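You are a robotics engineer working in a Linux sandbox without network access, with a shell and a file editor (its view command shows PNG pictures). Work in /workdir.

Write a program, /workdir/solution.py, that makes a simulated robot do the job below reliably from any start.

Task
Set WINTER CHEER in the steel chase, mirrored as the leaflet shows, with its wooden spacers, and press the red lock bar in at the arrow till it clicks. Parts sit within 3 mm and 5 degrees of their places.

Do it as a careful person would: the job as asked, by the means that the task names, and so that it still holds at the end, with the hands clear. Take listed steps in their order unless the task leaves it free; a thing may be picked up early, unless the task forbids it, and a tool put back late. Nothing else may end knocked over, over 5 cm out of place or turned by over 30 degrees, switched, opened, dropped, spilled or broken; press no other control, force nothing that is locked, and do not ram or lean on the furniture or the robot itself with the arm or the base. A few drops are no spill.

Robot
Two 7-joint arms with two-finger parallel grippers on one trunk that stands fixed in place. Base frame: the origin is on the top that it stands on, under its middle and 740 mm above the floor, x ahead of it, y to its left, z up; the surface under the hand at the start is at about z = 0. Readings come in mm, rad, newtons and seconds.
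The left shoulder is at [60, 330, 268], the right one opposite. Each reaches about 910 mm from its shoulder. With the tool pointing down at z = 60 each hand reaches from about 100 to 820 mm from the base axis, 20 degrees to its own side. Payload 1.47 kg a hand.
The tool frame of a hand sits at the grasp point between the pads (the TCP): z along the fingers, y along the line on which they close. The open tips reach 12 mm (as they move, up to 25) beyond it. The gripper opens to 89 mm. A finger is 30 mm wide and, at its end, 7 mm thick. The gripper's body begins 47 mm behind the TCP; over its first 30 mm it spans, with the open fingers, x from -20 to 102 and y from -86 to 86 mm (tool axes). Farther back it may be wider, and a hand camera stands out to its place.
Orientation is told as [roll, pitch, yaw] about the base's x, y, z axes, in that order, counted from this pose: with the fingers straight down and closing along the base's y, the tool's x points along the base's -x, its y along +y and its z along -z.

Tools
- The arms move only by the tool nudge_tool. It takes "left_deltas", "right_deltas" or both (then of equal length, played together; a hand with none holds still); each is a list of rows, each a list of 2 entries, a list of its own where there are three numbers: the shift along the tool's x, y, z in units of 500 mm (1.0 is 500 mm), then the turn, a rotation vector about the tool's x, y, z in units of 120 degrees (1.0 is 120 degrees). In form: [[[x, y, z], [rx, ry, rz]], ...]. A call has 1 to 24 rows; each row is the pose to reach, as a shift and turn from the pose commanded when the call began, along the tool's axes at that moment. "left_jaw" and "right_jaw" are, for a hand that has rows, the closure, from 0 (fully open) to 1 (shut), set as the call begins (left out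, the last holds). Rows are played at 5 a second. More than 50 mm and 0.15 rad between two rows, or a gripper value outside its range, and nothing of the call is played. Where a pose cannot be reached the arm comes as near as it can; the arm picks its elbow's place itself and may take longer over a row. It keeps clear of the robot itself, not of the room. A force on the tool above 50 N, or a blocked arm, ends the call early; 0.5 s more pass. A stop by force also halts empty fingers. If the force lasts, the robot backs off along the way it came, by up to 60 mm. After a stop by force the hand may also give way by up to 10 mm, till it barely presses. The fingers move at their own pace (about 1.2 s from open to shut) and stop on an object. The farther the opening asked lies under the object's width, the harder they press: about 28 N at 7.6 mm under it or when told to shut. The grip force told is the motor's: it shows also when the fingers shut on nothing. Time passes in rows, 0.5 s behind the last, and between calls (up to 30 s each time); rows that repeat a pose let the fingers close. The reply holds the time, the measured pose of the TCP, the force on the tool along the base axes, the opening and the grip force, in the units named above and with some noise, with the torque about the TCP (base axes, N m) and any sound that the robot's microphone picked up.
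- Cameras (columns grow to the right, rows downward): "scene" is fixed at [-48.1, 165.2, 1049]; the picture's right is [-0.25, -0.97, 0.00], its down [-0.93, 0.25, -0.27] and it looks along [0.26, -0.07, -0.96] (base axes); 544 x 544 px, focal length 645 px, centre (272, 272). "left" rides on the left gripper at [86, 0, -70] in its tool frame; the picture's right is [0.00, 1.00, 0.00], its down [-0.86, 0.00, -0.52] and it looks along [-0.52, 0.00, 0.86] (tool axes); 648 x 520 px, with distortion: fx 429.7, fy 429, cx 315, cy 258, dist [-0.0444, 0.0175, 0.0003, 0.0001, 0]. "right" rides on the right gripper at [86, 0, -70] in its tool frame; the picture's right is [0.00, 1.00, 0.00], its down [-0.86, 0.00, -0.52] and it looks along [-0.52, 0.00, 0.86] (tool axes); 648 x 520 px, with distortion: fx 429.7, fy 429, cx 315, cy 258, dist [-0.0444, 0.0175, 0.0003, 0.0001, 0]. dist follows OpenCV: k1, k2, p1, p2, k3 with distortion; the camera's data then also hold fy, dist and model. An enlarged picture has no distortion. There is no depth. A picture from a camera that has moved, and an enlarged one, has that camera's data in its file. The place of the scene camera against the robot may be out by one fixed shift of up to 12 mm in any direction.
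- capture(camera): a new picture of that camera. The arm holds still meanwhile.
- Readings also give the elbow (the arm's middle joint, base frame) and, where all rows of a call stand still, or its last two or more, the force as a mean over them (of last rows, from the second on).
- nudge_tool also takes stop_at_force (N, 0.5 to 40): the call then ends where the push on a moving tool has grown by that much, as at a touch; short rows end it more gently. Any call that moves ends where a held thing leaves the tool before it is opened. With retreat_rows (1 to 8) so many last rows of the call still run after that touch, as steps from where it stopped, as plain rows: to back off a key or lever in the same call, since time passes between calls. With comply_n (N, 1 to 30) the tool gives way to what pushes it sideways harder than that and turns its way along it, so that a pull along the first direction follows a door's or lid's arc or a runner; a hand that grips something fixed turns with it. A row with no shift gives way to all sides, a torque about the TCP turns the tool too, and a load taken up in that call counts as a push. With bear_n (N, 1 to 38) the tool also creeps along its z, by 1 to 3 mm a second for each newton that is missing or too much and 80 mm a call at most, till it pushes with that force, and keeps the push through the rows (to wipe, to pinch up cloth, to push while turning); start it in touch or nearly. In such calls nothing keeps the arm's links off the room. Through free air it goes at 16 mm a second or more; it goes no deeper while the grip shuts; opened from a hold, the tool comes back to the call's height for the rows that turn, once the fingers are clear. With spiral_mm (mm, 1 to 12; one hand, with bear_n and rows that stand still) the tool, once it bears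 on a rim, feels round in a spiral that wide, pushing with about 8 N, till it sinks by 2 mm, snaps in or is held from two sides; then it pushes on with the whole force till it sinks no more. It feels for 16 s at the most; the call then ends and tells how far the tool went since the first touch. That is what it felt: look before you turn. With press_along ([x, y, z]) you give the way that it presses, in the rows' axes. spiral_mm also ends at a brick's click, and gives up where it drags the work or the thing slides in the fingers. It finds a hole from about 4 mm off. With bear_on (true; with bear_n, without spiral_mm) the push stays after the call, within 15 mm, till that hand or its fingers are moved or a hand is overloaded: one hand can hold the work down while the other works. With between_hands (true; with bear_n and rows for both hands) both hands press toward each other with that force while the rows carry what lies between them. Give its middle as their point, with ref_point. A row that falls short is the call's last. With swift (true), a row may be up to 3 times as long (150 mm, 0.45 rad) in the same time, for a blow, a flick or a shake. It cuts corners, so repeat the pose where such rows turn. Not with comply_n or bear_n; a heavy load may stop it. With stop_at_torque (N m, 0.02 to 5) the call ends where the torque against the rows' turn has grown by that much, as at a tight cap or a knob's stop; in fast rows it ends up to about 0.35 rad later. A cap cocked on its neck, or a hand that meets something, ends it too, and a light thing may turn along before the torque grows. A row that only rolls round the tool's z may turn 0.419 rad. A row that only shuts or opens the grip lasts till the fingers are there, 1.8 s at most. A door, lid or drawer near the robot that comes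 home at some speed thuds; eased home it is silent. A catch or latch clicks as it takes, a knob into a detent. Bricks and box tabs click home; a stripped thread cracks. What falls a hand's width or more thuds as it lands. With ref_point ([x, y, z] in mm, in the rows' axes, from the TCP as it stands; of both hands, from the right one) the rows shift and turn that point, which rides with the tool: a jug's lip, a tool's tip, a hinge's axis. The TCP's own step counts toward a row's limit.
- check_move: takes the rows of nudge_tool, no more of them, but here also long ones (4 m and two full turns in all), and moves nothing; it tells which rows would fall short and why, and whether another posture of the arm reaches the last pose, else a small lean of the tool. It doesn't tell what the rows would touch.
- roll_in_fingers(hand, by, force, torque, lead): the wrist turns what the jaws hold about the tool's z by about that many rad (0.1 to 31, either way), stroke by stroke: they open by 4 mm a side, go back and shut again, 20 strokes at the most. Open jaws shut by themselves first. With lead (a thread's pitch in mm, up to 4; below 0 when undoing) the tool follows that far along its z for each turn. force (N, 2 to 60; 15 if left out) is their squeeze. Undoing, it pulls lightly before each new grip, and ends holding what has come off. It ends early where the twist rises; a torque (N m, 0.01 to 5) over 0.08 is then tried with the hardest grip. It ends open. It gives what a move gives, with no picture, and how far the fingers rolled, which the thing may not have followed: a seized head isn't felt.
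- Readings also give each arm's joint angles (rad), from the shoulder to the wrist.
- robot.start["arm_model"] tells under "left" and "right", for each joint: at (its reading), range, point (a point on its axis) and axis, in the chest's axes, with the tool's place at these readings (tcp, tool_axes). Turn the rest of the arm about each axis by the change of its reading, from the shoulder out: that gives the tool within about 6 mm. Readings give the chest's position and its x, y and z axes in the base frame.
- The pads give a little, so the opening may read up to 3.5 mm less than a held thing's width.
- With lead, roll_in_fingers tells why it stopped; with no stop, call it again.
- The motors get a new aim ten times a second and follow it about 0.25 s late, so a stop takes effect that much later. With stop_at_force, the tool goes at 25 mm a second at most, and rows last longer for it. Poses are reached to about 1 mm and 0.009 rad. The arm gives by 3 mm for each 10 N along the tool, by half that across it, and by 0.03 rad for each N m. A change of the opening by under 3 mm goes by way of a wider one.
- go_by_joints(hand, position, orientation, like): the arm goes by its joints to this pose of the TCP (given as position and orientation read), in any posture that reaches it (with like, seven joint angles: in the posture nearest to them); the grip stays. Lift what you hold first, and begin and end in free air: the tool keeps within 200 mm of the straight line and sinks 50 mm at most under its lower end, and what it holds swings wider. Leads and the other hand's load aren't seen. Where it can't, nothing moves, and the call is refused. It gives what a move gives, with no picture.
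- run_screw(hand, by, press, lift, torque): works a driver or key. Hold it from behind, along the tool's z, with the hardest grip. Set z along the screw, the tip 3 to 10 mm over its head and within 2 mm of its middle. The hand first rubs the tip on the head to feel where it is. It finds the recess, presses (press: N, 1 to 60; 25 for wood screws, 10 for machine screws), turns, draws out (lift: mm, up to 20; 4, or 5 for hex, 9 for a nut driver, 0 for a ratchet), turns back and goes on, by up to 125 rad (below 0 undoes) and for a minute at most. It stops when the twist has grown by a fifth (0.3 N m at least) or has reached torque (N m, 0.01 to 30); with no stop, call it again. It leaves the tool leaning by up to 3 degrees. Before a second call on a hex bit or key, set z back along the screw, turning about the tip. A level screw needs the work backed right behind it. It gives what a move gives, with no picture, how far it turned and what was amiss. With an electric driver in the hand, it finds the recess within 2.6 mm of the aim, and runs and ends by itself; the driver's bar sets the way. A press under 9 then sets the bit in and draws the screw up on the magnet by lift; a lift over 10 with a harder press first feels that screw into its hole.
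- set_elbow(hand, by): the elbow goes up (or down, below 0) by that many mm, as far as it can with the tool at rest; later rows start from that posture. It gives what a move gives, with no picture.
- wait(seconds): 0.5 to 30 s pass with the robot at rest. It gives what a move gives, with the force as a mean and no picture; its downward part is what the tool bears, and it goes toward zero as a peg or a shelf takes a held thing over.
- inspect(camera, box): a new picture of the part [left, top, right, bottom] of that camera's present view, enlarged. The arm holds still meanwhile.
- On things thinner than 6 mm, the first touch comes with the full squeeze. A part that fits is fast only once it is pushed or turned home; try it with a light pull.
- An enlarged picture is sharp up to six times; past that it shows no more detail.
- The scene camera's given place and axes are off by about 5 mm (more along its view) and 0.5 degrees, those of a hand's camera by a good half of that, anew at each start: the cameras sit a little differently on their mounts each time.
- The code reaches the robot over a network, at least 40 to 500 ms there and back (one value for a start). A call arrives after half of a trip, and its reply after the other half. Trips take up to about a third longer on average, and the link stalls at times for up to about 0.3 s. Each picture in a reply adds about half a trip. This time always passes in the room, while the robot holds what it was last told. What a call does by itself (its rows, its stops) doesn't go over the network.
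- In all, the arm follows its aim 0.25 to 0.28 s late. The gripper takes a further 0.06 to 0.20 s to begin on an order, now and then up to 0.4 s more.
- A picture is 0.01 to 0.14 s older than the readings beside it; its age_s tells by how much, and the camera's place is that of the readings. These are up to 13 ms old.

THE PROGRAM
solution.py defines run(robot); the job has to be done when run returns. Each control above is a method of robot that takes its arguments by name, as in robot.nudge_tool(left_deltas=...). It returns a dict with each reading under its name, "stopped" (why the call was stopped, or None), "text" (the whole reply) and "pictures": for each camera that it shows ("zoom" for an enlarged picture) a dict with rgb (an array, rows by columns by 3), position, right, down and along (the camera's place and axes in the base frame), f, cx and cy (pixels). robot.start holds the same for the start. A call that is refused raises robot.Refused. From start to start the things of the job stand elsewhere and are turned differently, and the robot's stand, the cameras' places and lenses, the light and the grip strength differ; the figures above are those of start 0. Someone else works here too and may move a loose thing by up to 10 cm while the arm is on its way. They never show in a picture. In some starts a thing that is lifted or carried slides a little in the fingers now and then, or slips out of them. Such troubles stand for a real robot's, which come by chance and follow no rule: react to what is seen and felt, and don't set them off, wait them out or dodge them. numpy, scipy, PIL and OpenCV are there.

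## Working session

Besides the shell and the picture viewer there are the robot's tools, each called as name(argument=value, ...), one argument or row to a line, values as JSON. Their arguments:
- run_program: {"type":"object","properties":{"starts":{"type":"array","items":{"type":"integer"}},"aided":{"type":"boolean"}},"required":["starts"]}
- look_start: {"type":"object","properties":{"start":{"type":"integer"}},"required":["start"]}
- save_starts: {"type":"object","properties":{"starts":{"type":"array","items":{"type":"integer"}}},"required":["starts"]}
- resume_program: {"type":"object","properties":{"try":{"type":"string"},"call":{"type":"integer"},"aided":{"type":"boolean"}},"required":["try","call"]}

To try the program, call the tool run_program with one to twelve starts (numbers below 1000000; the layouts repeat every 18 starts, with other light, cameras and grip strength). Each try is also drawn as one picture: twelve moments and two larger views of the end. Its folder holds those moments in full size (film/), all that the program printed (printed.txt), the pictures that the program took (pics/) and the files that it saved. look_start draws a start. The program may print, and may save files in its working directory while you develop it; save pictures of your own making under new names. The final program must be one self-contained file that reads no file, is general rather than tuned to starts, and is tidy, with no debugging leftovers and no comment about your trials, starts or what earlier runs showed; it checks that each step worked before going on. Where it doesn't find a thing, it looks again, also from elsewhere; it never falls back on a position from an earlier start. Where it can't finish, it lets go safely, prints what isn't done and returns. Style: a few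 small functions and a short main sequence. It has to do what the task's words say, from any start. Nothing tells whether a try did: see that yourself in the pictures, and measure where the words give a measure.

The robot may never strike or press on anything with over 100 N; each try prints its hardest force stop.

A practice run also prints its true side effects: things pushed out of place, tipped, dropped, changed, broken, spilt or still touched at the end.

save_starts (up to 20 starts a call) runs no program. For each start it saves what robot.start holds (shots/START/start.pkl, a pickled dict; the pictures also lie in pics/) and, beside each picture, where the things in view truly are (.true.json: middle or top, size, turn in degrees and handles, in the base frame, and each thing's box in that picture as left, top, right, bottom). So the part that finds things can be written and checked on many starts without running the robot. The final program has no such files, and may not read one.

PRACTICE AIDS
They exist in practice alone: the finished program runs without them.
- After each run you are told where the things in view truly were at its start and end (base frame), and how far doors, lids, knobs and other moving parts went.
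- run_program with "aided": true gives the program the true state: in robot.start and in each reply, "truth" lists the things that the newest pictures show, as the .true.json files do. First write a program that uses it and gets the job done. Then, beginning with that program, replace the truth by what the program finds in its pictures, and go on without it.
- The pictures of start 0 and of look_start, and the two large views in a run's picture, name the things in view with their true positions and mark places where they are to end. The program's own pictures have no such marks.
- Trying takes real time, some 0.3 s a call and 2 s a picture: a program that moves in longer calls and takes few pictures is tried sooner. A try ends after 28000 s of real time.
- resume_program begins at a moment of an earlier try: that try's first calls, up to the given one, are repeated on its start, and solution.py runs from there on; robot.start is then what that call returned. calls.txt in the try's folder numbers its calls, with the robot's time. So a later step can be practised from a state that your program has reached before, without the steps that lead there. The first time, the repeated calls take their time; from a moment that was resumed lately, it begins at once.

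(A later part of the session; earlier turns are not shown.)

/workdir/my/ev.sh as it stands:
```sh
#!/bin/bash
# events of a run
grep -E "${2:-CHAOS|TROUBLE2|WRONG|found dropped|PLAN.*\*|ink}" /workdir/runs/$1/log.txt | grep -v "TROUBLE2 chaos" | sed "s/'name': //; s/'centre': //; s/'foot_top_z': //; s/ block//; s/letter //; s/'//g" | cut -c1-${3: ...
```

run_program(
  starts=[2,3,9,12,15,16,17,14],
  aided=true,
)

```text
start 2: the program ran to its end; ended at 744 s after 541 calls; force stops 0; side effects: none; picture: runs/020_start2/film.png
truly, at the start (base frame, mm): steel chase middle [315.0, 32.0, 8.0], turned -91.0 degrees; letter w block middle [355.0, -153.0, 12.0], turned -80.0 degrees; letter i block middle [521.0, 377.0, 10.0], turned -133.0 degrees; letter n block middle [114.0, -51.0, 10.0], turned 19.0 degrees; letter t block middle [184.0, 119.0, 10.0], turned -174.0 degrees; letter e block middle [193.0, 227.0, 10.0], turned 166.0 degrees; letter r block middle [277.0, -337.0, 10.0], turned -180.0 degrees; spacing block middle [415.0, 225.0, 9.0], turned -36.0 degrees; letter c block middle [200.0, -167.0, 11.0], turned 92.0 degrees; letter h block middle [465.0, -59.0, 12.0], turned -87.0 degrees; letter e block middle [465.0, 294.0, 12.0], turned -131.0 degrees; letter e block middle [467.0, 97.0, 12.0], turned 131.0 degrees; letter r block middle [350.0, 178.0, 12.0], turned 33.0 degrees; spacing block middle [251.0, -284.0, 9.0], turned -80.0 degrees; spacing bar middle [414.0, 45.0, 8.0], turned -91.0 degrees; lock bar middle [374.0, 326.0, 10.0], turned 131.0 degrees
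truly, at the end (base frame, mm): steel chase middle [315.0, 32.0, 8.0], turned -91.0 degrees; letter w block middle [344.0, -34.0, 20.0], turned -91.0 degrees; letter i block middle [345.0, -7.0, 20.0], turned -91.0 degrees; letter n block middle [345.0, 13.0, 20.0], turned -91.0 degrees; letter t block middle [346.0, 38.0, 20.0], turned -91.0 degrees; letter e block middle [285.0, 25.0, 20.0], turned -91.0 degrees; letter r block middle [285.0, 73.0, 20.0], turned -91.0 degrees; spacing block middle [283.0, -46.0, 17.0], turned 89.0 degrees; letter c block middle [284.0, -26.0, 20.0], turned -91.0 degrees; letter h block middle [284.0, 1.0, 20.0], turned -91.0 degrees; letter e block middle [346.0, 62.0, 20.0], turned -91.0 degrees; letter e block middle [285.0, 48.0, 20.0], turned -91.0 degrees; letter r block middle [347.0, 86.0, 20.0], turned -91.0 degrees; spacing block middle [286.0, 94.0, 17.0], turned 88.0 degrees; spacing bar middle [315.0, 23.0, 16.0], turned 89.0 degrees; lock bar middle [317.0, 117.0, 18.0], turned -91.0 degrees

start 3: the program ran to its end; ended at 1290 s after 734 calls; force stops 0; side effects: none; picture: runs/020_start3/film.png
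truly, at the start (base frame, mm): steel chase middle [262.0, 40.0, 8.0], turned -90.0 degrees; letter w block middle [525.0, -276.0, 10.0], turned 71.0 degrees; letter i block middle [201.0, -108.0, 12.0], turned 107.0 degrees; letter n block middle [324.0, -310.0, 11.0], turned -16.0 degrees; letter t block middle [109.0, -36.0, 10.0], turned -172.0 degrees; letter e block middle [340.0, 206.0, 12.0], turned -171.0 degrees; letter r block middle [182.0, -235.0, 12.0], turned -85.0 degrees; spacing block middle [198.0, 197.0, 9.0], turned 60.0 degrees; letter c block middle [278.0, -240.0, 12.0], turned 4.0 degrees; letter h block middle [417.0, 124.0, 12.0], turned 29.0 degrees; letter e block middle [481.0, 309.0, 10.0], turned -109.0 degrees; letter e block middle [385.0, -258.0, 12.0], turned 155.0 degrees; letter r block middle [66.0, 119.0, 10.0], turned -76.0 degrees; spacing block middle [414.0, 51.0, 9.0], turned 144.0 degrees; spacing bar middle [365.0, 44.0, 8.0], turned -88.0 degrees; lock bar middle [347.0, 353.0, 10.0], turned 97.0 degrees
truly, at the end (base frame, mm): steel chase middle [262.0, 40.0, 8.0], turned -90.0 degrees; letter w block middle [293.0, -25.0, 20.0], turned -90.0 degrees; letter i block middle [293.0, 2.0, 20.0], turned 90.0 degrees; letter n block middle [293.0, 22.0, 20.0], turned -90.0 degrees; letter t block middle [293.0, 47.0, 20.0], turned -90.0 degrees; letter e block middle [232.0, 33.0, 20.0], turned -90.0 degrees; letter r block middle [293.0, 95.0, 20.0], turned -90.0 degrees; spacing block middle [232.0, 102.0, 17.0], turned -90.0 degrees; letter c block middle [232.0, -18.0, 20.0], turned -90.0 degrees; letter h block middle [232.0, 8.0, 20.0], turned -90.0 degrees; letter e block middle [232.0, 56.0, 20.0], turned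 -90.0 degrees; letter e block middle [293.0, 71.0, 20.0], turned -90.0 degrees; letter r block middle [232.0, 81.0, 20.0], turned -90.0 degrees; spacing block middle [232.0, -38.0, 17.0], turned -90.0 degrees; spacing bar middle [262.0, 32.0, 16.0], turned 90.0 degrees; lock bar middle [262.0, 126.0, 18.0], turned -90.0 degrees

start 9: the program ran to its end; ended at 741 s after 546 calls; force stops 0; side effects: none; picture: runs/020_start9/film.png
truly, at the start (base frame, mm): steel chase middle [321.0, -23.0, 8.0], turned -91.0 degrees; letter w block middle [429.0, -249.0, 12.0], turned 80.0 degrees; letter i block middle [488.0, 30.0, 12.0], turned 56.0 degrees; letter n block middle [194.0, -341.0, 10.0], turned -174.0 degrees; letter t block middle [169.0, -139.0, 10.0], turned 76.0 degrees; letter e block middle [323.0, 157.0, 12.0], turned -88.0 degrees; letter r block middle [264.0, -370.0, 10.0], turned 99.0 degrees; spacing block middle [179.0, 165.0, 7.0], turned 105.0 degrees; letter c block middle [527.0, -288.0, 10.0], turned 45.0 degrees; letter h block middle [434.0, 129.0, 12.0], turned -68.0 degrees; letter e block middle [533.0, 256.0, 10.0], turned -37.0 degrees; letter e block middle [310.0, -288.0, 12.0], turned -97.0 degrees; letter r block middle [405.0, 218.0, 12.0], turned -99.0 degrees; spacing block middle [251.0, -172.0, 9.0], turned 94.0 degrees; spacing bar middle [426.0, 4.0, 8.0], turned -94.0 degrees; lock bar middle [392.0, 304.0, 10.0], turned -100.0 degrees
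truly, at the end (base frame, mm): steel chase middle [321.0, -23.0, 8.0], turned -91.0 degrees; letter w block middle [351.0, -89.0, 20.0], turned -91.0 degrees; letter i block middle [351.0, -62.0, 20.0], turned -91.0 degrees; letter n block middle [351.0, -42.0, 20.0], turned -91.0 degrees; letter t block middle [352.0, -16.0, 20.0], turned -91.0 degrees; letter e block middle [352.0, 7.0, 20.0], turned -91.0 degrees; letter r block middle [292.0, 18.0, 20.0], turned -91.0 degrees; spacing block middle [289.0, -101.0, 17.0], turned -91.0 degrees; letter c block middle [290.0, -80.0, 20.0], turned -91.0 degrees; letter h block middle [290.0, -54.0, 20.0], turned -91.0 degrees; letter e block middle [292.0, -7.0, 20.0], turned -91.0 degrees; letter e block middle [291.0, -30.0, 20.0], turned -91.0 degrees; letter r block middle [353.0, 31.0, 20.0], turned -91.0 degrees; spacing block middle [292.0, 39.0, 17.0], turned -91.0 degrees; spacing bar middle [322.0, -31.0, 16.0], turned 89.0 degrees; lock bar middle [323.0, 62.0, 18.0], turned -91.0 degrees

start 12: the program ran to its end; ended at 890 s after 596 calls; force stops 0; side effects: none; picture: runs/020_start12/film.png
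truly, at the start (base frame, mm): steel chase middle [303.0, -84.0, 8.0], turned -92.0 degrees; letter w block middle [334.0, -337.0, 12.0], turned -99.0 degrees; letter i block middle [370.0, 159.0, 12.0], turned -37.0 degrees; letter n block middle [84.0, -89.0, 10.0], turned 42.0 degrees; letter t block middle [340.0, -259.0, 12.0], turned 40.0 degrees; letter e block middle [191.0, -215.0, 10.0], turned 37.0 degrees; letter r block middle [528.0, -443.0, 10.0], turned -122.0 degrees; spacing block middle [417.0, -33.0, 9.0], turned -59.0 degrees; letter c block middle [508.0, -374.0, 11.0], turned 70.0 degrees; letter h block middle [484.0, 46.0, 12.0], turned 50.0 degrees; letter e block middle [433.0, 120.0, 12.0], turned 17.0 degrees; letter e block middle [268.0, -454.0, 11.0], turned -22.0 degrees; letter r block middle [93.0, 74.0, 10.0], turned 67.0 degrees; spacing block middle [184.0, -284.0, 7.0], turned 97.0 degrees; spacing bar middle [489.0, -178.0, 8.0], turned -82.0 degrees; lock bar middle [387.0, 57.0, 10.0], turned 94.0 degrees
truly, at the end (base frame, mm): steel chase middle [303.0, -84.0, 8.0], turned -92.0 degrees; letter w block middle [331.0, -151.0, 20.0], turned -93.0 degrees; letter i block middle [332.0, -124.0, 20.0], turned 87.0 degrees; letter n block middle [333.0, -103.0, 20.0], turned -92.0 degrees; letter t block middle [337.0, -77.0, 24.0], turned -89.0 degrees; letter e block middle [191.0, -215.0, 10.0], turned 37.0 degrees; letter r block middle [528.0, -443.0, 10.0], turned -122.0 degrees; spacing block middle [417.0, -33.0, 9.0], turned -59.0 degrees; letter c block middle [508.0, -374.0, 11.0], turned 70.0 degrees; letter h block middle [484.0, 46.0, 12.0], turned 50.0 degrees; letter e block middle [433.0, 120.0, 12.0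], turned 17.0 degrees; letter e block middle [268.0, -454.0, 11.0], turned -22.0 degrees; letter r block middle [93.0, 74.0, 10.0], turned 67.0 degrees; spacing block middle [184.0, -284.0, 7.0], turned 97.0 degrees; spacing bar middle [302.0, -90.0, 16.0], turned 88.0 degrees; lock bar middle [387.0, 57.0, 10.0], turned 94.0 degrees
Not done: the T cannot be gripped where it lies. Still to be set and locked: T, E, R, spacer, C, H, E, E, R, spacer, lock bar.

start 15: the program ran to its end; ended at 894 s after 510 calls; force stops 0; side effects: none; picture: runs/020_start15/film.png
truly, at the start (base frame, mm): steel chase middle [210.0, -71.0, 7.0], turned 147.0 degrees; letter w block middle [485.0, -265.0, 12.0], turned 145.0 degrees; letter i block middle [517.0, 267.0, 10.0], turned -46.0 degrees; letter n block middle [411.0, 120.0, 12.0], turned 104.0 degrees; letter t block middle [487.0, 142.0, 12.0], turned 11.0 degrees; letter e block middle [396.0, 192.0, 12.0], turned -64.0 degrees; letter r block middle [247.0, -292.0, 12.0], turned 112.0 degrees; spacing block middle [466.0, 318.0, 9.0], turned -82.0 degrees; letter c block middle [232.0, 92.0, 12.0], turned 176.0 degrees; letter h block middle [482.0, -18.0, 12.0], turned -59.0 degrees; letter e block middle [358.0, 124.0, 12.0], turned -7.0 degrees; letter e block middle [211.0, -223.0, 11.0], turned 143.0 degrees; letter r block middle [201.0, 293.0, 11.0], turned 117.0 degrees; spacing block middle [339.0, -292.0, 9.0], turned -16.0 degrees; spacing bar middle [387.0, -56.0, 8.0], turned -114.0 degrees; lock bar middle [389.0, 276.0, 10.0], turned -90.0 degrees
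truly, at the end (base frame, mm): steel chase middle [210.0, -71.0, 7.0], turned 147.0 degrees; letter w block middle [139.0, -61.0, 18.0], turned 147.0 degrees; letter i block middle [162.0, -76.0, 18.0], turned -33.0 degrees; letter n block middle [179.0, -87.0, 19.0], turned 147.0 degrees; letter t block middle [200.0, -101.0, 19.0], turned 147.0 degrees; letter e block middle [219.0, -114.0, 19.0], turned 147.0 degrees; letter r block middle [240.0, -127.0, 19.0], turned 147.0 degrees; spacing block middle [161.0, -3.0, 15.0], turned -33.0 degrees; letter c block middle [178.0, -14.0, 18.0], turned 147.0 degrees; letter h block middle [200.0, -29.0, 18.0], turned 147.0 degrees; letter e block middle [221.0, -41.0, 19.0], turned 147.0 degrees; letter e block middle [240.0, -54.0, 19.0], turned 147.0 degrees; letter r block middle [260.0, -68.0, 19.0], turned 147.0 degrees; spacing block middle [278.0, -80.0, 17.0], turned -34.0 degrees; spacing bar middle [203.0, -67.0, 15.0], turned -33.0 degrees; lock bar middle [282.0, -118.0, 18.0], turned 147.0 degrees

start 16: the program ran to its end; ended at 1411 s after 957 calls; force stops 0; side effects: none; picture: runs/020_start16/film.png
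truly, at the start (base frame, mm): steel chase middle [278.0, -55.0, 7.0], turned 1.0 degrees; letter w block middle [423.0, -256.0, 12.0], turned -149.0 degrees; letter i block middle [202.0, 163.0, 11.0], turned 101.0 degrees; letter n block middle [261.0, -161.0, 12.0], turned -107.0 degrees; letter t block middle [177.0, -256.0, 10.0], turned 155.0 degrees; letter e block middle [370.0, 311.0, 12.0], turned -100.0 degrees; letter r block middle [513.0, -357.0, 10.0], turned 44.0 degrees; spacing block middle [536.0, 193.0, 7.0], turned -5.0 degrees; letter c block middle [220.0, -358.0, 11.0], turned 132.0 degrees; letter h block middle [420.0, 194.0, 12.0], turned -95.0 degrees; letter e block middle [367.0, 141.0, 12.0], turned 48.0 degrees; letter e block middle [429.0, -385.0, 10.0], turned -4.0 degrees; letter r block middle [265.0, 58.0, 12.0], turned 164.0 degrees; spacing block middle [175.0, -191.0, 7.0], turned 67.0 degrees; spacing bar middle [419.0, -3.0, 8.0], turned -91.0 degrees; lock bar middle [369.0, 263.0, 10.0], turned -88.0 degrees
truly, at the end (base frame, mm): steel chase middle [278.0, -55.0, 7.0], turned 1.0 degrees; letter w block middle [343.0, -24.0, 20.0], turned 1.0 degrees; letter i block middle [316.0, -24.0, 19.0], turned -179.0 degrees; letter n block middle [296.0, -24.0, 19.0], turned 1.0 degrees; letter t block middle [271.0, -25.0, 19.0], turned 1.0 degrees; letter e block middle [286.0, -85.0, 19.0], turned 1.0 degrees; letter r block middle [223.0, -25.0, 18.0], turned 1.0 degrees; spacing block middle [218.0, -86.0, 15.0], turned -179.0 degrees; letter c block middle [337.0, -85.0, 19.0], turned 1.0 degrees; letter h block middle [311.0, -84.0, 19.0], turned 1.0 degrees; letter e block middle [247.0, -25.0, 18.0], turned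 1.0 degrees; letter e block middle [263.0, -85.0, 19.0], turned 1.0 degrees; letter r block middle [239.0, -86.0, 18.0], turned 1.0 degrees; spacing block middle [357.0, -84.0, 17.0], turned 1.0 degrees; spacing bar middle [287.0, -54.0, 15.0], turned -179.0 degrees; lock bar middle [193.0, -56.0, 16.0], turned 1.0 degrees

start 17: the program ran to its end; ended at 842 s after 543 calls; force stops 0; side effects: none; picture: runs/020_start17/film.png
truly, at the start (base frame, mm): steel chase middle [250.0, -5.0, 8.0], turned -79.0 degrees; letter w block middle [87.0, -204.0, 10.0], turned 10.0 degrees; letter i block middle [422.0, 81.0, 12.0], turned 57.0 degrees; letter n block middle [290.0, -300.0, 11.0], turned 66.0 degrees; letter t block middle [429.0, -240.0, 12.0], turned -176.0 degrees; letter e block middle [340.0, 250.0, 12.0], turned 96.0 degrees; letter r block middle [372.0, -173.0, 12.0], turned 62.0 degrees; spacing block middle [405.0, 272.0, 9.0], turned -123.0 degrees; letter c block middle [148.0, 175.0, 10.0], turned 19.0 degrees; letter h block middle [273.0, 153.0, 12.0], turned 139.0 degrees; letter e block middle [115.0, 244.0, 10.0], turned -50.0 degrees; letter e block middle [88.0, -133.0, 10.0], turned -179.0 degrees; letter r block middle [62.0, 119.0, 10.0], turned -120.0 degrees; spacing block middle [304.0, -150.0, 9.0], turned 64.0 degrees; spacing bar middle [369.0, 59.0, 8.0], turned 87.0 degrees; lock bar middle [402.0, 348.0, 10.0], turned -101.0 degrees
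truly, at the end (base frame, mm): steel chase middle [250.0, -5.0, 8.0], turned -79.0 degrees; letter w block middle [292.0, -64.0, 20.0], turned -79.0 degrees; letter i block middle [287.0, -37.0, 20.0], turned -79.0 degrees; letter n block middle [284.0, -17.0, 20.0], turned -79.0 degrees; letter t block middle [279.0, 7.0, 20.0], turned -79.0 degrees; letter e block middle [275.0, 30.0, 20.0], turned -79.0 degrees; letter r block middle [213.0, 29.0, 20.0], turned -79.0 degrees; spacing block middle [234.0, -88.0, 17.0], turned 101.0 degrees; letter c block middle [231.0, -68.0, 20.0], turned -79.0 degrees; letter h block middle [227.0, -42.0, 20.0], turned -79.0 degrees; letter e block middle [217.0, 5.0, 20.0], turned -79.0 degrees; letter e block middle [223.0, -18.0, 20.0], turned -79.0 degrees; letter r block middle [270.0, 55.0, 20.0], turned -79.0 degrees; spacing block middle [209.0, 50.0, 17.0], turned -79.0 degrees; spacing bar middle [252.0, -13.0, 16.0], turned -79.0 degrees; lock bar middle [234.0, 79.0, 18.0], turned -79.0 degrees

start 14: the program ran to its end; ended at 956 s after 650 calls; force stops 0; side effects: none; picture: runs/020_start14/film.png
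truly, at the start (base frame, mm): steel chase middle [223.0, -163.0, 7.0], turned -1.0 degrees; letter i block middle [297.0, -43.0, 12.0], turned 36.0 degrees; letter n block middle [224.0, -25.0, 12.0], turned -153.0 degrees; letter t block middle [372.0, -432.0, 12.0], turned 138.0 degrees; letter e block middle [429.0, 50.0, 12.0], turned -49.0 degrees; letter r block middle [231.0, -454.0, 12.0], turned 49.0 degrees; spacing block middle [365.0, -257.0, 9.0], turned -60.0 degrees; letter c block middle [454.0, -437.0, 11.0], turned 102.0 degrees; letter h block middle [101.0, -56.0, 10.0], turned -103.0 degrees; letter e block middle [183.0, 56.0, 12.0], turned 79.0 degrees; letter e block middle [427.0, -266.0, 12.0], turned -41.0 degrees; letter r block middle [111.0, 29.0, 10.0], turned 12.0 degrees; spacing bar middle [377.0, -95.0, 8.0], turned 102.0 degrees; lock bar middle [382.0, 124.0, 10.0], turned -88.0 degrees; leaflet middle [576.0, -156.0, 131.0], turned -88.0 degrees; letter f block middle [378.0, -316.0, 12.0], turned -89.0 degrees
truly, at the end (base frame, mm): steel chase middle [223.0, -163.0, 7.0], turned -1.0 degrees; letter w block middle [289.0, -134.0, 20.0], turned -1.0 degrees; letter i block middle [262.0, -133.0, 19.0], turned 179.0 degrees; letter n block middle [241.0, -133.0, 19.0], turned 179.0 degrees; letter t block middle [216.0, -132.0, 19.0], turned -1.0 degrees; letter e block middle [207.0, -193.0, 19.0], turned -1.0 degrees; letter r block middle [182.0, -192.0, 18.0], turned -1.0 degrees; spacing block middle [301.0, -194.0, 17.0], turned 179.0 degrees; letter c block middle [280.0, -194.0, 19.0], turned -1.0 degrees; letter h block middle [254.0, -194.0, 19.0], turned -1.0 degrees; letter e block middle [230.0, -193.0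, 19.0], turned -1.0 degrees; letter e block middle [193.0, -132.0, 18.0], turned -1.0 degrees; letter r block middle [168.0, -131.0, 18.0], turned -1.0 degrees; spacing block middle [161.0, -192.0, 15.0], turned -1.0 degrees; spacing bar middle [231.0, -163.0, 15.0], turned -1.0 degrees; lock bar middle [137.0, -161.0, 16.0], turned -1.0 degrees
```

```bash
cd /workdir; for s in 2 3 9 14 15 16 17; do echo "== $s"; my/ev.sh 020_start$s "TROUBLE2|WRONG|examined" 150; done; echo == 12;  my/ev.sh 020_start12 "TROUBLE2|WRONG|examined|PLAN" 210 | head -30
```

```text
== 2
185 TROUBLE2 the spacing bar is not seen in the fingers
203 examined 4 spacing bar(422.9 44.5 0.0 / -0.4 0.1 91.2) 0.95 0.94; spacing bar*[ 15. 155.  18.](421.8 44.4 -1.7 / 0.1 -8.7 -178.7) 0.85 0.58; TRUE 
== 3
260 TROUBLE2 the right arm has no free way
582 TROUBLE2 the spacer does not go in
810 TROUBLE2 stopped (left hand): the held thing left the tool; the commanded pose is now the measured one
859 examined 4 E(369.4 187.7 0.1 / 0.1 0.0 -100.3) 0.95 0.84; E(369.4 187.8 0.1 / -0.1 -0.4 79.9) 0.19 0.65; TRUE e d=[ 0.41 -0.26] yaw -100.0 tilt 0 
1048 TROUBLE2 stopped (left hand): the held thing left the tool; the commanded pose is now the measured one
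1079 examined 4 lock bar(311.3 222.5 -1.0 / -0.3 -25.6 -10.7) 0.99 0.81; lock bar*[ 32. 103.  20.](318.2 221.2 2.4 / 0.4 24.9 169.4) 0.97 0.75; TRUE l
1096 TROUBLE2 there is no room for the fingers
1118 TROUBLE2 there is no room for the fingers
1146 TROUBLE2 there is no room for the fingers
1170 TROUBLE2 there is no room for the fingers
== 9
692 TROUBLE2 the spacer is not where it was seen
== 14
244 TROUBLE2 the W is not where it was seen
== 15
722 TROUBLE2 the hand does not get to the part
== 16
375 TROUBLE2 stopped (right hand): the held thing left the tool; the commanded pose is now the measured one
414 examined 4 E*[20. 42. 23.](340.6 -258.8 -0.3 / -0.3 0.2 -2.7) 0.86 0.85; E*[23. 42. 20.](339.2 -258.7 0.6 / -0.1 6.5 -2.7) 0.80 0.55; TRUE e d=[1.
583 TROUBLE2 the right arm cannot go there: it found no way there; nothing moved
949 TROUBLE2 stopped (left hand): the held thing left the tool; the commanded pose is now the measured one
1072 TROUBLE2 there is no room for the fingers
== 17
== 12
156 PLAN spacing bar(485.9 -177.1 0.5 / -4.8 2.4 98.4) 0.87 0.70; right (-0.0 0.0 35.3 / 180.0 0.0 180.0) 1.44 direct
176 PLAN W(334.3 -336.0 1.6 / 0.5 0.0 -99.0) 0.96 0.92; right (-0.0 0.0 37.2 / 180.0 0.0 180.0) 0.88 direct
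194 PLAN I(367.2 155.4 -0.9 / 1.0 -0.2 143.3) 0.99 0.84; right (-10.2 0.0 37.2 / 180.0 0.0 180.0) 1.74 direct
225 PLAN N(86.0 -87.1 -3.5 / -0.1 0.2 41.7) 0.96 0.89; left (-0.0 -0.0 34.2 / -180.0 0.0 -90.0) 3.08 (247.0 89.0 0.0 / 0.0 0.0 180.0)
261 PLAN N(247.2 89.0 -0.4 / -0.0 0.1 179.9) 0.96 0.89; right (-4.0 0.0 37.2 / 180.0 0.0 180.0) 1.24 direct
292 PLAN T(337.6 -261.7 -0.1 / -0.4 0.9 39.7) 0.99 0.93; right (-5.3 -0.0 37.2 / 180.0 0.0 -0.0) 1.4 direct
310 TROUBLE2 the T is not seen in the fingers
352 examined 4 T(339.7 -77.4 12.0 / 12.5 -0.0 -89.0) 0.96 0.85; T(339.7 -77.3 12.0 / -12.5 -0.1 91.1) 0.63 0.72; TRUE t d=[ 0.49 -0.39] yaw -89.0 tilt 13 z [8.0, 40.0]
353 TROUBLE2 the T cannot be gripped where it lies
395 examined 4 T(339.7 -77.5 12.1 / 12.5 -0.1 -89.0) 0.97 0.87; T(339.6 -77.5 12.0 / -12.4 0.1 91.1) 0.63 0.73; TRUE t d=[ 0.46 -0.48] yaw -89.0 tilt 13 z [8.0, 40.0]
396 TROUBLE2 the T cannot be gripped where it lies
438 examined 4 T(339.7 -77.2 12.0 / 12.6 -0.2 -89.0) 0.96 0.85; T(339.7 -77.2 12.0 / -12.6 0.1 91.0) 0.63 0.71; TRUE t d=[ 0.49 -0.25] yaw -89.0 tilt 13 z [8.0, 40.0]
438 TROUBLE2 the T cannot be gripped where it lies
481 examined 4 T(339.6 -77.5 12.3 / 12.4 -0.2 -89.0) 0.96 0.85; T(339.6 -77.5 12.2 / -12.4 0.3 91.1) 0.63 0.72; TRUE t d=[ 0.44 -0.48] yaw -89.0 tilt 13 z [8.0, 40.0]
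482 TROUBLE2 the T cannot be gripped where it lies
525 examined 4 T(339.6 -77.3 12.1 / 12.5 -0.3 -89.1) 0.96 0.83; T(339.7 -77.4 12.1 / -12.4 0.4 91.0) 0.63 0.72; TRUE t d=[ 0.43 -0.31] yaw -89.0 tilt 13 z [8.0, 40.0]
526 TROUBLE2 the T cannot be gripped where it lies
571 examined 4 T(339.9 -77.3 12.1 / 12.5 0.0 -88.9) 0.96 0.88; T(339.8 -77.2 12.2 / -12.4 -0.2 91.3) 0.63 0.74; TRUE t d=[ 0.66 -0.34] yaw -89.0 tilt 13 z [8.0, 40.0]
572 TROUBLE2 the T cannot be gripped where it lies
619 examined 4 T(339.7 -77.2 12.2 / 12.6 -0.1 -89.0) 0.97 0.84; T(339.7 -77.2 12.2 / -12.5 0.1 91.1) 0.64 0.70; TRUE t d=[ 0.49 -0.26] yaw -89.0 tilt 13 z [8.0, 40.0]
620 TROUBLE2 the T cannot be gripped where it lies
665 examined 4 T(339.7 -77.5 12.2 / 12.4 -0.1 -88.9) 0.96 0.86; T(339.6 -77.4 12.2 / -12.2 0.0 91.2) 0.63 0.74; TRUE t d=[ 0.47 -0.48] yaw -89.0 tilt 13 z [8.0, 40.0]
666 TROUBLE2 the T cannot be gripped where it lies
710 examined 4 T(339.8 -77.4 12.2 / 12.5 -0.2 -89.1) 0.97 0.86; T(339.8 -77.4 12.2 / -12.4 0.4 90.9) 0.63 0.74; TRUE t d=[ 0.57 -0.38] yaw -89.0 tilt 13 z [8.0, 40.0]
711 TROUBLE2 the T cannot be gripped where it lies
749 examined 4 T(339.8 -77.4 12.1 / 12.6 -0.1 -89.1) 0.97 0.85; T(339.8 -77.4 12.1 / -12.5 0.2 91.0) 0.63 0.72; TRUE t d=[ 0.59 -0.37] yaw -89.0 tilt 13 z [8.0, 40.0]
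749 TROUBLE2 the T cannot be gripped where it lies
790 examined 4 T(339.8 -77.3 12.2 / 12.7 -0.0 -89.0) 0.97 0.85; T(339.8 -77.2 12.2 / -12.5 -0.1 91.1) 0.63 0.72; TRUE t d=[ 0.58 -0.29] yaw -89.0 tilt 13 z [8.0, 40.0]
791 TROUBLE2 the T cannot be gripped where it lies
835 examined 4 T(339.8 -77.3 12.3 / 12.6 -0.2 -89.0) 0.97 0.85; T(339.8 -77.3 12.3 / -12.5 0.2 91.0) 0.64 0.74; TRUE t d=[ 0.56 -0.28] yaw -89.0 tilt 13 z [8.0, 40.0]
```

```bash
cd /workdir; awk '$1>=292 && $1<=311' runs/020_start12/log.txt | cut -c1-240; echo; awk '$1>=560 && $1<=582' runs/020_start3/log.txt | grep -E "PLAN|at \(|in hand|chase" | cut -c1-200
```

```text
292 view 73
292 chase chase(303.6 -84.9 -0.4 / 0.2 -0.1 -92.3) 0.94 1.00; change (0.2 0.0 -0.4 / 0.0 0.1 0.0) TRUE steel chase d=[ 0.54 -0.86] yaw -92.0 tilt 0 z [0.0, 16.0]
292 slot spacing bar (-2.7 -0.7 -0.1 / 0.0 -0.0 0.3) 0.98 0.98 TRUE spacing bar d=[ 0.56 -0.2 ] yaw 88.0 tilt 0 z [8.0, 23.0]
292 slot W (-0.3 0.0 -0.0 / -0.1 0.2 -0.3) 0.92 0.93 TRUE letter w block d=[ 0.13 -0.06] yaw -93.0 tilt 0 z [8.0, 31.0]
292 slot I (-0.2 -0.1 -0.0 / -0.1 0.1 -0.1) 0.97 0.94 TRUE letter i block d=[0.12 0.13] yaw 87.0 tilt 0 z [8.0, 31.0]
292 slot N (-0.1 -0.3 -0.0 / -0.0 0.0 -0.4) 0.9 0.63 TRUE letter n block d=[-0.29 -0.61] yaw -92.0 tilt 0 z [8.0, 31.0]
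292 PLAN T(337.6 -261.7 -0.1 / -0.4 0.9 39.7) 0.99 0.93; right (-5.3 -0.0 37.2 / 180.0 0.0 -0.0) 1.4 direct
293 nudge right 297.8 [0. 0. 0.] -> (301.8 -121.5 145.9 / 179.9 -17.2 87.9) err [-0.21  0.25 -0.32] F [ 1.   0.1 -0.6] w 58.5 0.1 
294 leg right 299.3 (333.5 -264.2 79.4 / 179.6 1.0 39.7) off 0.03 err [-0.33  0.26  0.2 ] w 58.5 
295 view 74
295 read ('T', 0.82, 0.98) ('T', 0.5, 0.79) ('F', 0.22, 0.56)
295 confirm T(339.8 -259.4 0.0 / -0.0 0.3 39.5) 0.98 0.95; TRUE letter t block d=[-0.12 -0.34] yaw 40.0 tilt 0 z [0.0, 23.0]
296 nudge right 301.1 [ 3.17 -0.27 23.91] -> (335.8 -262.0 55.0 / 179.9 0.3 39.3) err [-0.11  0.6  -0.24] F [-0.9  0.1  0.2] w 58.5 0.0 
297 view 75
298 read ('T', 0.79, 0.95) ('T', 0.49, 0.74) ('E', 0.17, 0.58)
298 confirm T(340.1 -259.0 -0.1 / -0.1 0.1 39.5) 0.97 0.91; TRUE letter t block d=[0.08 0.02] yaw 40.0 tilt 0 z [0.0, 23.0]
298 nudge right 302.6 [ 0.28 -0.18  3.11] -> (335.7 -262.3 51.6 / 179.8 0.2 39.3) err [-0.3   0.   -0.54] F [-0.1  0.5 -0.2] w 58.5 0.0 
299 nudge right 304.3 [ 0.02 -0.02 15.  ] -> (335.9 -262.0 37.4 / 179.9 0.3 39.3) err [-0.1   0.3   0.26] F [-0.2 -0.4 -0.8] w 58.5 0.1 
300 nudge right 306.1 [0. 0. 0.] -> (335.9 -262.0 37.5 / 179.8 0.2 39.3) err [-0.1   0.3   0.36] F [ 0.4 -0.1 -0.1] w 42.0 24.6 
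301 nudge right 307.7 [ -0.07   0.05 -42.  ] -> (335.6 -262.6 79.0 / 179.8 0.2 39.3) err [-0.4  -0.3  -0.14] F [ 0.   0.1 -0.9] w 42.0 25.3 
303 view 76
303 in hand T(339.5 -259.6 41.1 / 0.2 -0.1 38.9) 0.88 0.77; change (-0.1 0.2 -0.3 / 0.3 -0.3 -0.6)
305 leg right 310.1 (336.0 -164.9 79.0 / -179.9 0.1 -26.8) off 0.02 err [-0.53  0.1   0.02] w 42.0 
308 leg right 312.9 (338.1 -67.7 79.8 / 179.8 0.2 -91.8) off 0.17 err [ 0.04 -0.16  0.33] w 37.7 
309 view 77
309 in hand T(337.0 -73.0 35.2 / -1.7 -0.2 -90.2) 0.89 0.83; change (0.3 -0.9 -6.7 / -1.9 0.1 2.0)
309 TROUBLE the T is not seen in the fingers
310 nudge right 314.4 [0. 0. 0.] -> (338.1 -67.7 79.8 / 179.8 0.2 -91.8) err [ 0.04 -0.16  0.33] F [ 0.  -0.2  0.1] w 49.7 0.0 
310 nudge right 315.6 [  0.  -0. -20.] -> (337.4 -67.7 99.4 / 179.8 0.2 -91.8) err [-0.74 -0.07 -0.07] F [-0.1 -0.3  0. ] w 49.7 0.1 
310 TROUBLE2 the T is not seen in the fingers
311 leg right 316.8 (278.6 -57.5 146.2 / -179.6 -17.2 -47.3) off 0.01 err [0.25 0.06 0.34] w 49.7 

560 in hand spacer(218.9 -27.0 33.4 / -0.4 -1.7 -88.2) 0.90 0.84; change (-0.0 -0.0 -0.1 / 0.0 -0.1 -0.0)
570 in hand spacer(397.2 -24.7 42.4 / -0.3 1.7 -179.2) 0.92 0.85; change (0.1 0.0 0.3 / -0.5 1.5 0.8)
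578 in hand spacer(396.5 -25.2 1.2 / -0.0 2.2 179.4) 0.93 0.98; change (0.0 0.1 0.3 / 0.1 2.1 -0.5)
```

```bash
cd /workdir; awk '$1>=1079 && $1<=1200' runs/020_start3/log.txt | grep -E "PLAN|confirm|TROUBLE2|stopped|examined" | cut -c1-260; echo; awk '$1>=505 && $1<=562' runs/020_start3/log.txt | grep -E "PLAN|at \(|in hand|chase|slot sp|stopped" | cut -c1-230
```

```text
1079 examined 4 lock bar(311.3 222.5 -1.0 / -0.3 -25.6 -10.7) 0.99 0.81; lock bar*[ 32. 103.  20.](318.2 221.2 2.4 / 0.4 24.9 169.4) 0.97 0.75; TRUE lock bar d=[ 0.1  -0.62] yaw -11.0 tilt 25 z [-8.0, 24.0]
1079 PLAN lock bar(311.3 222.5 -1.0 / -0.3 -25.6 -10.7) 0.99 0.81; right (-16.5 -0.0 35.0 / 180.0 0.0 -0.0) 2.8 direct
1088 confirm lock bar(310.9 222.5 -2.4 / -0.5 -24.7 -11.0) 0.99 0.92; TRUE lock bar d=[-0.18 -0.59] yaw -11.0 tilt 25 z [-8.0, 24.0]
1091 confirm lock bar(311.4 222.8 -1.6 / 0.1 -25.7 -11.2) 0.99 0.92; TRUE lock bar d=[ 0.13 -0.35] yaw -11.0 tilt 25 z [-8.0, 24.0]
1094 nudge right 1105.2 [-6.5   0.03 13.52] -> (282.0 229.0 32.5 / -179.8 -25.8 -11.5) err [0. 0. 0.] F [-0.1  0.7  0.1] w 44.4 0.0 hardest press of base, trunk or arm so far: 52 N | stops so far: 7 | stopped in row 4 (right hand): the force on the tool change
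1096 TROUBLE2 there is no room for the fingers
1102 PLAN lock bar(311.4 222.8 -1.6 / 0.1 -25.7 -11.2) 0.99 0.81; right (-16.5 0.0 35.0 / 180.0 0.0 180.0) 4.59 direct
1110 confirm lock bar(313.1 222.7 -1.3 / 0.2 -26.5 -11.1) 0.99 0.94; TRUE lock bar d=[ 0.76 -0.46] yaw -11.0 tilt 25 z [-8.0, 24.0]
1114 confirm lock bar(313.9 221.9 -2.5 / -0.3 -24.7 -12.7) 0.99 0.82; TRUE lock bar d=[ 1.85 -1.08] yaw -11.0 tilt 25 z [-8.0, 24.0]
1116 nudge right 1127.7 [ 6.28  0.08 13.62] -> (284.7 229.7 34.3 / -179.6 24.9 167.3) err [0. 0. 0.] F [-0.6  0.2  0.9] w 44.3 0.2 hardest press of base, trunk or arm so far: 52 N | stops so far: 7 | stopped in row 5 (right hand): the force on the tool changed
1118 TROUBLE2 there is no room for the fingers
1124 PLAN lock bar(313.9 221.9 -2.5 / -0.3 -24.7 -12.7) 0.99 0.81; right (-16.5 -0.0 35.0 / 180.0 0.0 -0.0) 5.86 direct
1137 confirm lock bar(313.3 223.7 -1.4 / -0.9 -25.7 -11.0) 0.99 0.92; TRUE lock bar d=[ 0.09 -0.32] yaw -11.0 tilt 25 z [-8.0, 24.0]
1140 confirm lock bar(312.8 224.0 -1.1 / 0.0 -24.2 -11.5) 0.98 0.89; TRUE lock bar d=[-0.25 -0.2 ] yaw -11.0 tilt 25 z [-8.0, 24.0]
1143 nudge right 1151.2 [-6.14  0.   13.69] -> (284.4 230.5 33.3 / 180.0 -24.2 -11.3) err [0. 0. 0.] F [ 0.  -0.4  0.7] w 44.4 0.1 hardest press of base, trunk or arm so far: 52 N | stops so far: 7 | stopped in row 5 (right hand): the force on the tool changed
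1146 TROUBLE2 there is no room for the fingers
1152 PLAN lock bar(312.8 224.0 -1.1 / 0.0 -24.2 -11.5) 0.99 0.81; right (-16.5 0.0 35.0 / 180.0 0.0 180.0) 7.13 direct
1161 confirm lock bar(314.9 225.0 -2.1 / 0.3 -25.3 -11.6) 0.99 0.90; TRUE lock bar d=[ 0.67 -0.16] yaw -11.0 tilt 25 z [-8.0, 24.0]
1164 confirm lock bar(315.6 225.2 -2.7 / 0.7 -25.3 -9.9) 1.00 0.79; TRUE lock bar d=[ 1.35 -0.17] yaw -11.0 tilt 25 z [-8.0, 24.0]
1167 nudge right 1173.3 [ 6.41 -0.17 13.56] -> (285.9 230.1 34.3 / 179.5 25.2 170.2) err [0. 0. 0.] F [-0.1  0.6  0.4] w 43.8 0.5 hardest press of base, trunk or arm so far: 52 N | stops so far: 7 | stopped in row 4 (right hand): the force on the tool changed 
1170 TROUBLE2 there is no room for the fingers
1178 PLAN lock bar(315.6 225.2 -2.7 / 0.7 -25.3 -9.9) 0.99 0.81; right (8.0 34.3 34.3 / 180.0 0.0 90.0) 4.3 (397.0 41.0 0.0 / 0.0 0.0 180.0)
1186 confirm lock bar(314.9 225.9 -1.2 / 0.2 -24.4 -11.4) 0.95 0.91; TRUE lock bar d=[-0.14 -0.31] yaw -11.0 tilt 25 z [-8.0, 24.0]
1189 confirm lock bar(314.6 225.3 -2.0 / -0.5 -24.1 -11.6) 0.98 0.94; TRUE lock bar d=[-0.39 -0.8 ] yaw -11.0 tilt 25 z [-8.0, 24.0]

507 in hand spacer(414.7 50.3 41.5 / -0.4 1.2 143.3) 0.92 0.90; change (-0.7 -0.5 -0.5 / -0.3 1.0 -0.3)
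520 in hand spacer(226.7 -32.9 42.0 / 0.9 -4.3 -90.4) 0.75 0.90; change (0.3 0.1 -0.5 / 0.7 -4.4 -0.3)
520 chase near chase(262.3 39.8 0.2 / -0.2 0.0 -90.1) 0.90 0.81; (-0.0 0.2 0.2 / -0.2 0.1 -0.2)
523 nudge right 599.0 [ 2.39 -0.2   6.9 ] -> (225.1 -10.9 75.0 / 180.0 0.6 -89.0) err [0. 0. 0.] F [-0.1  0.   0.3] w 42.0 25.5 the right upper arm leant on something, up to 39 N | hardest press of base, trunk or arm so far: 38 N 
525 in hand spacer(225.3 -19.4 36.6 / 1.0 -2.8 -90.3) 0.77 0.88; change (-0.2 0.1 -0.2 / 0.8 0.1 -0.7)
525 at (-19.0 -6.8 28.5 / 1.0 -2.7 -0.3)
528 in hand spacer(225.1 -19.5 34.6 / 0.7 -2.7 -89.9) 0.77 0.87; change (-0.1 -0.1 -0.0 / -0.3 0.0 0.3)
530 nudge right 603.3 [14.82 -1.51 -0.56] -> (224.5 -18.3 72.4 / 179.5 2.0 -88.7) err [0. 0. 0.] F [ 0.  -0.4  0.3] w 42.0 25.4 the right upper arm leant on something, up to 20 N | hardest press of base, trunk or arm so far: 38 N 
531 in hand spacer(224.4 -26.0 33.9 / 0.4 -1.5 -90.0) 0.81 0.86; change (0.2 0.1 0.1 / 0.2 -0.1 -0.3)
531 at (-12.3 -7.7 25.8 / 0.4 -1.4 -0.1)
535 in hand spacer(224.3 -25.9 33.8 / 0.5 -1.5 -90.0) 0.80 0.88; change (-0.1 -0.0 -0.1 / 0.0 -0.0 -0.0)
536 nudge right 607.3 [ 7.45 -2.27 -0.58] -> (222.6 -19.1 71.6 / 179.5 1.9 -88.3) err [0. 0. 0.] F [ 0.4 -0.3 -0.2] w 42.0 25.1 the right upper arm leant on something, up to 44 N | hardest press of base, trunk or arm so far: 41 N 
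538 in hand spacer(222.5 -26.9 33.1 / 0.2 -1.7 -89.4) 0.85 0.87; change (0.1 -0.0 0.1 / -0.2 -0.0 0.1)
538 at (-11.5 -9.6 25.0 / 0.2 -1.6 0.5)
541 in hand spacer(222.7 -26.8 33.6 / 0.3 -1.7 -89.4) 0.83 0.86; change (-0.1 0.0 -0.1 / 0.1 0.0 -0.1)
542 nudge right 611.2 [ 6.71 -4.1  -0.52] -> (221.6 -19.2 70.9 / 179.5 2.0 -88.1) err [0. 0. 0.] F [ 0.1 -0.1  0. ] w 42.0 25.1 the right upper arm leant on something, up to 50 N | hardest press of base, trunk or arm so far: 47 N 
544 in hand spacer(221.5 -27.1 32.5 / -0.4 -1.7 -88.8) 0.88 0.85; change (0.2 -0.1 0.2 / -0.7 -0.1 0.5)
544 at (-11.3 -10.6 24.4 / -0.4 -1.6 1.1)
547 in hand spacer(220.8 -26.6 34.3 / -0.1 -1.7 -88.9) 0.87 0.85; change (-0.1 -0.0 -0.1 / 0.2 0.0 -0.2)
548 nudge right 615.2 [ 6.58 -4.92 -0.56] -> (220.2 -19.1 72.3 / 179.5 1.9 -87.8) err [0. 0. 0.] F [ 0.5 -0.3 -0.2] w 42.0 25.4 the right upper arm leant on something, up to 41 N | hardest press of base, trunk or arm so far: 47 N 
550 in hand spacer(220.0 -26.9 33.9 / -0.5 -1.7 -88.4) 0.89 0.86; change (0.0 -0.1 -0.0 / -0.4 -0.1 0.3)
550 at (-11.4 -12.1 25.8 / -0.5 -1.7 1.5)
553 in hand spacer(220.1 -27.0 34.1 / -1.1 -1.8 -87.9) 0.90 0.88; change (0.2 -0.1 0.1 / -0.6 -0.1 0.5)
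555 nudge right 619.1 [ 6.67 -5.86 -0.37] -> (218.9 -19.2 71.8 / 179.6 2.0 -87.6) err [0. 0. 0.] F [ 0.  -0.4  0.6] w 42.0 25.4 the right upper arm leant on something, up to 44 N | hardest press of base, trunk or arm so far: 47 N 
557 in hand spacer(218.8 -27.1 33.5 / -0.4 -1.6 -88.2) 0.91 0.87; change (-0.1 0.1 -0.0 / 0.6 0.2 -0.6)
557 at (-11.3 -13.3 25.4 / -0.4 -1.5 1.7)
560 in hand spacer(218.9 -27.0 33.4 / -0.4 -1.7 -88.2) 0.90 0.84; change (-0.0 -0.0 -0.1 / 0.0 -0.1 -0.0)
562 nudge right 623.2 [-0.31  0.06 -8.98] -> (216.0 -18.6 78.2 / 179.6 1.9 -87.1) err [0. 0. 0.] F [-0.6 -0.2  0.2] w 42.0 25.4 the right upper arm leant on something, up to 54 N | hardest press of base, trunk or arm so far: 52 N 
```

```bash
cd /workdir; awk '$1>=712 && $1<=722' runs/020_start15/log.txt | grep -E "PLAN|confirm|TROUBLE2|nudge|leg" | cut -c1-260; echo; awk '$1>=1060 && $1<=1072' runs/020_start16/log.txt | grep -E "PLAN|confirm|nudge|TROU|found" | cut -c1-230; echo;  awk '$1>=245 && $1<=262' runs/020_start3/log.txt | grep -E "PLAN|leg|TROU" | cut -c1-200; echo;  awk '$1>=560 && $1<=590' runs/020_start16/log.txt | grep -E "PLAN|leg|TROU" | cut -c1-200
```

```text
712 PLAN spacer(340.8 -290.2 -0.3 / 0.1 -0.7 164.4) 0.90 0.99; right (-9.8 0.0 36.1 / 180.0 0.0 180.0) 1.21 direct
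714 nudge right 778.1 [0. 0. 0.] -> (240.5 -91.0 145.8 / 179.9 -17.1 146.9) err [-0.29  0.21  0.11] F [0.2 0.4 0.5] w 58.1 0.0 
717 leg right 781.9 (350.3 -292.6 77.9 / 179.8 0.8 -15.7) off 0.04 err [-0.37  0.26  0.21] w 58.1 
719 confirm spacer(338.4 -292.0 -0.1 / -0.0 -0.2 164.1) 0.94 0.99; TRUE spacing block d=[-0.61 -0.04] yaw -16.0 tilt 0 z [0.0, 18.0]
721 nudge right 784.6 [-1.88  2.52 23.76] -> (347.5 -297.7 54.7 / 180.0 0.5 -16.0) err [0. 0. 0.] F [0.4 0.4 0.8] w 58.1 0.1 
722 nudge right 786.1 [  0.   0. -20.] -> (348.0 -295.2 73.7 / 180.0 0.4 -16.0) err [ 0.33  2.55 -1.  ] F [ 0.2  0.  -0.1] w 58.1 0.0 
722 TROUBLE2 the hand does not get to the part

1062 PLAN E(318.9 41.2 0.8 / 1.0 0.1 135.2) 0.96 0.97; right (-5.8 -0.0 40.1 / 180.0 0.0 -0.0) 4.27 direct
1064 nudge right 1013.2 [0. 0. 0.] -> (264.3 -259.8 323.7 / -179.9 -20.1 -90.0) err [ 0.37 -0.14 -0.79] F [ 0.3 -0.3 -0.8] w 58.0 0.1 
1068 confirm E(319.2 41.4 0.0 / -0.0 0.2 135.5) 0.96 0.92; TRUE letter e block d=[ 0.22 -0.56] yaw 135.0 tilt 0 z [0.0, 23.0]
1069 nudge right 1019.6 [ 0.02  0.23 24.8 ] -> (323.7 38.2 57.5 / -179.8 0.0 135.6) err [ 0.37  0.79 -0.63] F [-0.5  0.5 -0.2] w 58.0 0.1 
1071 confirm E(319.1 41.4 -0.0 / -0.0 0.1 135.4) 0.95 0.89; TRUE letter e block d=[ 0.12 -0.59] yaw 135.0 tilt 0 z [0.0, 23.0]
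1071 TROUBLE there is no room for the fingers
1072 nudge right 1021.2 [  0.   0. -20.] -> (323.5 37.7 78.3 / -179.8 0.0 135.6) err [0.22 0.24 0.17] F [-0.1 -0.7 -1.1] w 58.0 0.1 
1072 TROUBLE2 there is no room for the fingers

247 leg right 294.5 (406.1 -165.6 83.3 / 179.2 0.0 -59.2) off 0.18 err [-0.7   0.34 -0.22] w 42.0 
249 leg right 296.3 (289.9 -54.6 87.5 / 179.6 1.2 -9.6) off 0.0 err [-0.1   0.4   0.08] w 42.0 
251 leg right 299.2 (396.9 -24.0 78.8 / -179.7 -0.4 90.0) off 0.01 err [-0.26  0.26 -0.43] w 42.0 
260 TROUBLE2 the right arm has no free way
261 leg right 311.6 (262.3 2.5 145.7 / 180.0 -17.1 90.1) off 0.02 err [ 0.06 -0.53 -0.77] w 48.8 

564 leg right 585.4 (400.3 -207.0 116.0 / 167.6 0.4 -54.3) off 0.07 err [-0.16  0.51 -0.09] w 42.2 
567 leg right 587.2 (290.1 -54.5 151.0 / 177.6 24.2 25.7) off 0.0 err [0.1  0.5  0.13] w 42.2 
569 leg right 589.0 (264.1 -44.0 130.3 / -168.7 11.6 76.5) off 0.05 err [ 0.5  -0.19  0.39] w 42.2 
569 TROUBLE the right arm cannot go there: it found no way there; nothing moved
572 leg right 591.0 (313.8 18.7 106.1 / -179.0 7.4 37.7) off 0.01 err [ 0.54 -0.02  0.44] w 42.2 
574 leg right 592.7 (362.1 80.5 80.9 / -179.6 -0.9 -0.1) off 0.0 err [-0.16 -0.19  0.16] w 42.2 
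583 TROUBLE2 the right arm cannot go there: it found no way there; nothing moved
585 leg right 601.5 (241.2 -56.0 147.1 / -179.8 -17.1 1.0) off 0.02 err [-0.43 -0.4   0.5 ] w 48.7 
588 PLAN R(357.7 80.8 0.7 / -0.1 0.2 180.0) 0.95 0.78; right (-4.0 -0.0 37.2 / 180.0 0.0 -0.0) 1.44 direct
```

```bash
cd /workdir; grep -c "leant\|hardest" runs/01[6-9]*/log.txt runs/02*/log.txt | grep -v ":0"; grep -E "room " runs/020_start3/log.txt | head -1; awk '$1>=495 && $1<=524' runs/020_start3/log.txt | grep -E "PLAN|leg|nudge" | cut -c1-420; ls runs/020_start3 runs/020_start3/film; grep -n " 59[0-9]\.\| 58[0-9]\." runs/020_start3/calls.txt | cut -c1-400 | head
```

```text
runs/020_start3/log.txt:305
50 room 1.11 (309.0 41.0 0.0 / 0.0 0.0 0.0) 1.19 (175.0 0.0 0.0 / 0.0 0.0 0.0) 1.43 (0.0 -536.0 0.0 / 0.0 0.0 0.0)
495 leg right 576.0 (422.7 47.6 76.6 / -179.2 1.3 143.7) off 0.01 err [-0.1   0.36 -0.75] w 58.1 
497 nudge right 578.6 [ 0.27 -1.9  23.45] -> (421.0 45.0 53.8 / -179.9 0.2 143.7) err [-0.73 -0.4  -0.12] F [0.5 0.6 0. ] w 58.1 0.0 
500 nudge right 581.0 [-0.38 -0.45  2.95] -> (422.4 44.4 50.9 / -179.9 0.2 143.7) err [ 0.62 -0.41 -0.08] F [0.  0.1 0.8] w 58.1 0.1 
501 nudge right 582.9 [ 0.02 -0.01 15.  ] -> (421.9 45.5 37.0 / -179.9 0.2 143.7) err [0.12 0.69 1.02] F [-0.2  0.6 -0.9] w 58.1 0.1 
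503 nudge right 585.1 [0. 0. 0.] -> (421.8 45.4 36.9 / -179.9 0.2 143.7) err [0.02 0.59 0.92] F [-0.3 -0.4 -0.2] w 42.0 24.8 
505 nudge right 587.0 [ -0.06   0.04 -42.  ] -> (421.6 45.1 79.0 / 180.0 0.2 143.7) err [-0.18  0.29  1.02] F [ 0.6 -1.   0. ] w 42.0 25.6 
510 leg right 589.5 (357.4 16.0 81.3 / -172.2 -3.4 165.7) off 0.0 err [ 0.19 -0.37  0.17] w 42.0 
512 leg right 591.1 (293.2 -11.4 83.8 / -168.4 -12.8 -171.8) off 0.01 err [ 0.45  0.51 -0.2 ] w 42.0 
514 leg right 592.7 (228.4 -40.4 86.7 / -171.8 -24.3 -149.0) off 0.01 err [ 0.11 -0.22 -0.17] w 42.0 
516 leg right 594.3 (227.3 -31.5 82.9 / 177.1 -12.9 -114.8) off 0.01 err [-0.1   0.12 -0.12] w 42.0 
518 leg right 595.9 (226.3 -23.2 79.9 / -179.4 -0.8 -89.7) off 0.03 err [-0.01 -0.22  0.42] w 42.0 
523 nudge right 599.0 [ 2.39 -0.2   6.9 ] -> (225.1 -10.9 75.0 / 180.0 0.6 -89.0) err [0. 0. 0.] F [-0.1  0.   0.3] w 42.0 25.5 the right upper arm leant on something, up to 39 N | hardest press of base, trunk or arm so far: 38 N | stops so far: 1 | stopped in row 3 (right hand): the arm was blocked (upper arm on something outside); the commanded pose is now
runs/020_start3:
bench.pkl
calls.txt
film
film.png
log.txt
pics
printed.txt
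solution.py
views.pkl

runs/020_start3/film:
00_0s.png
01_43s.png
02_96s.png
03_143s.png
04_210s.png
05_296s.png
06_455s.png
07_625s.png
08_770s.png
09_900s.png
10_1108s.png
11_1290s.png
319:319 581.0 s nudge_tool
320:320 582.9 s nudge_tool
321:321 585.1 s nudge_tool
322:322 587.0 s nudge_tool
323:323 587.5 s capture
324:324 589.5 s go_by_joints
325:325 591.1 s go_by_joints
326:326 592.7 s go_by_joints
327:327 594.3 s go_by_joints
328:328 595.9 s go_by_joints
```

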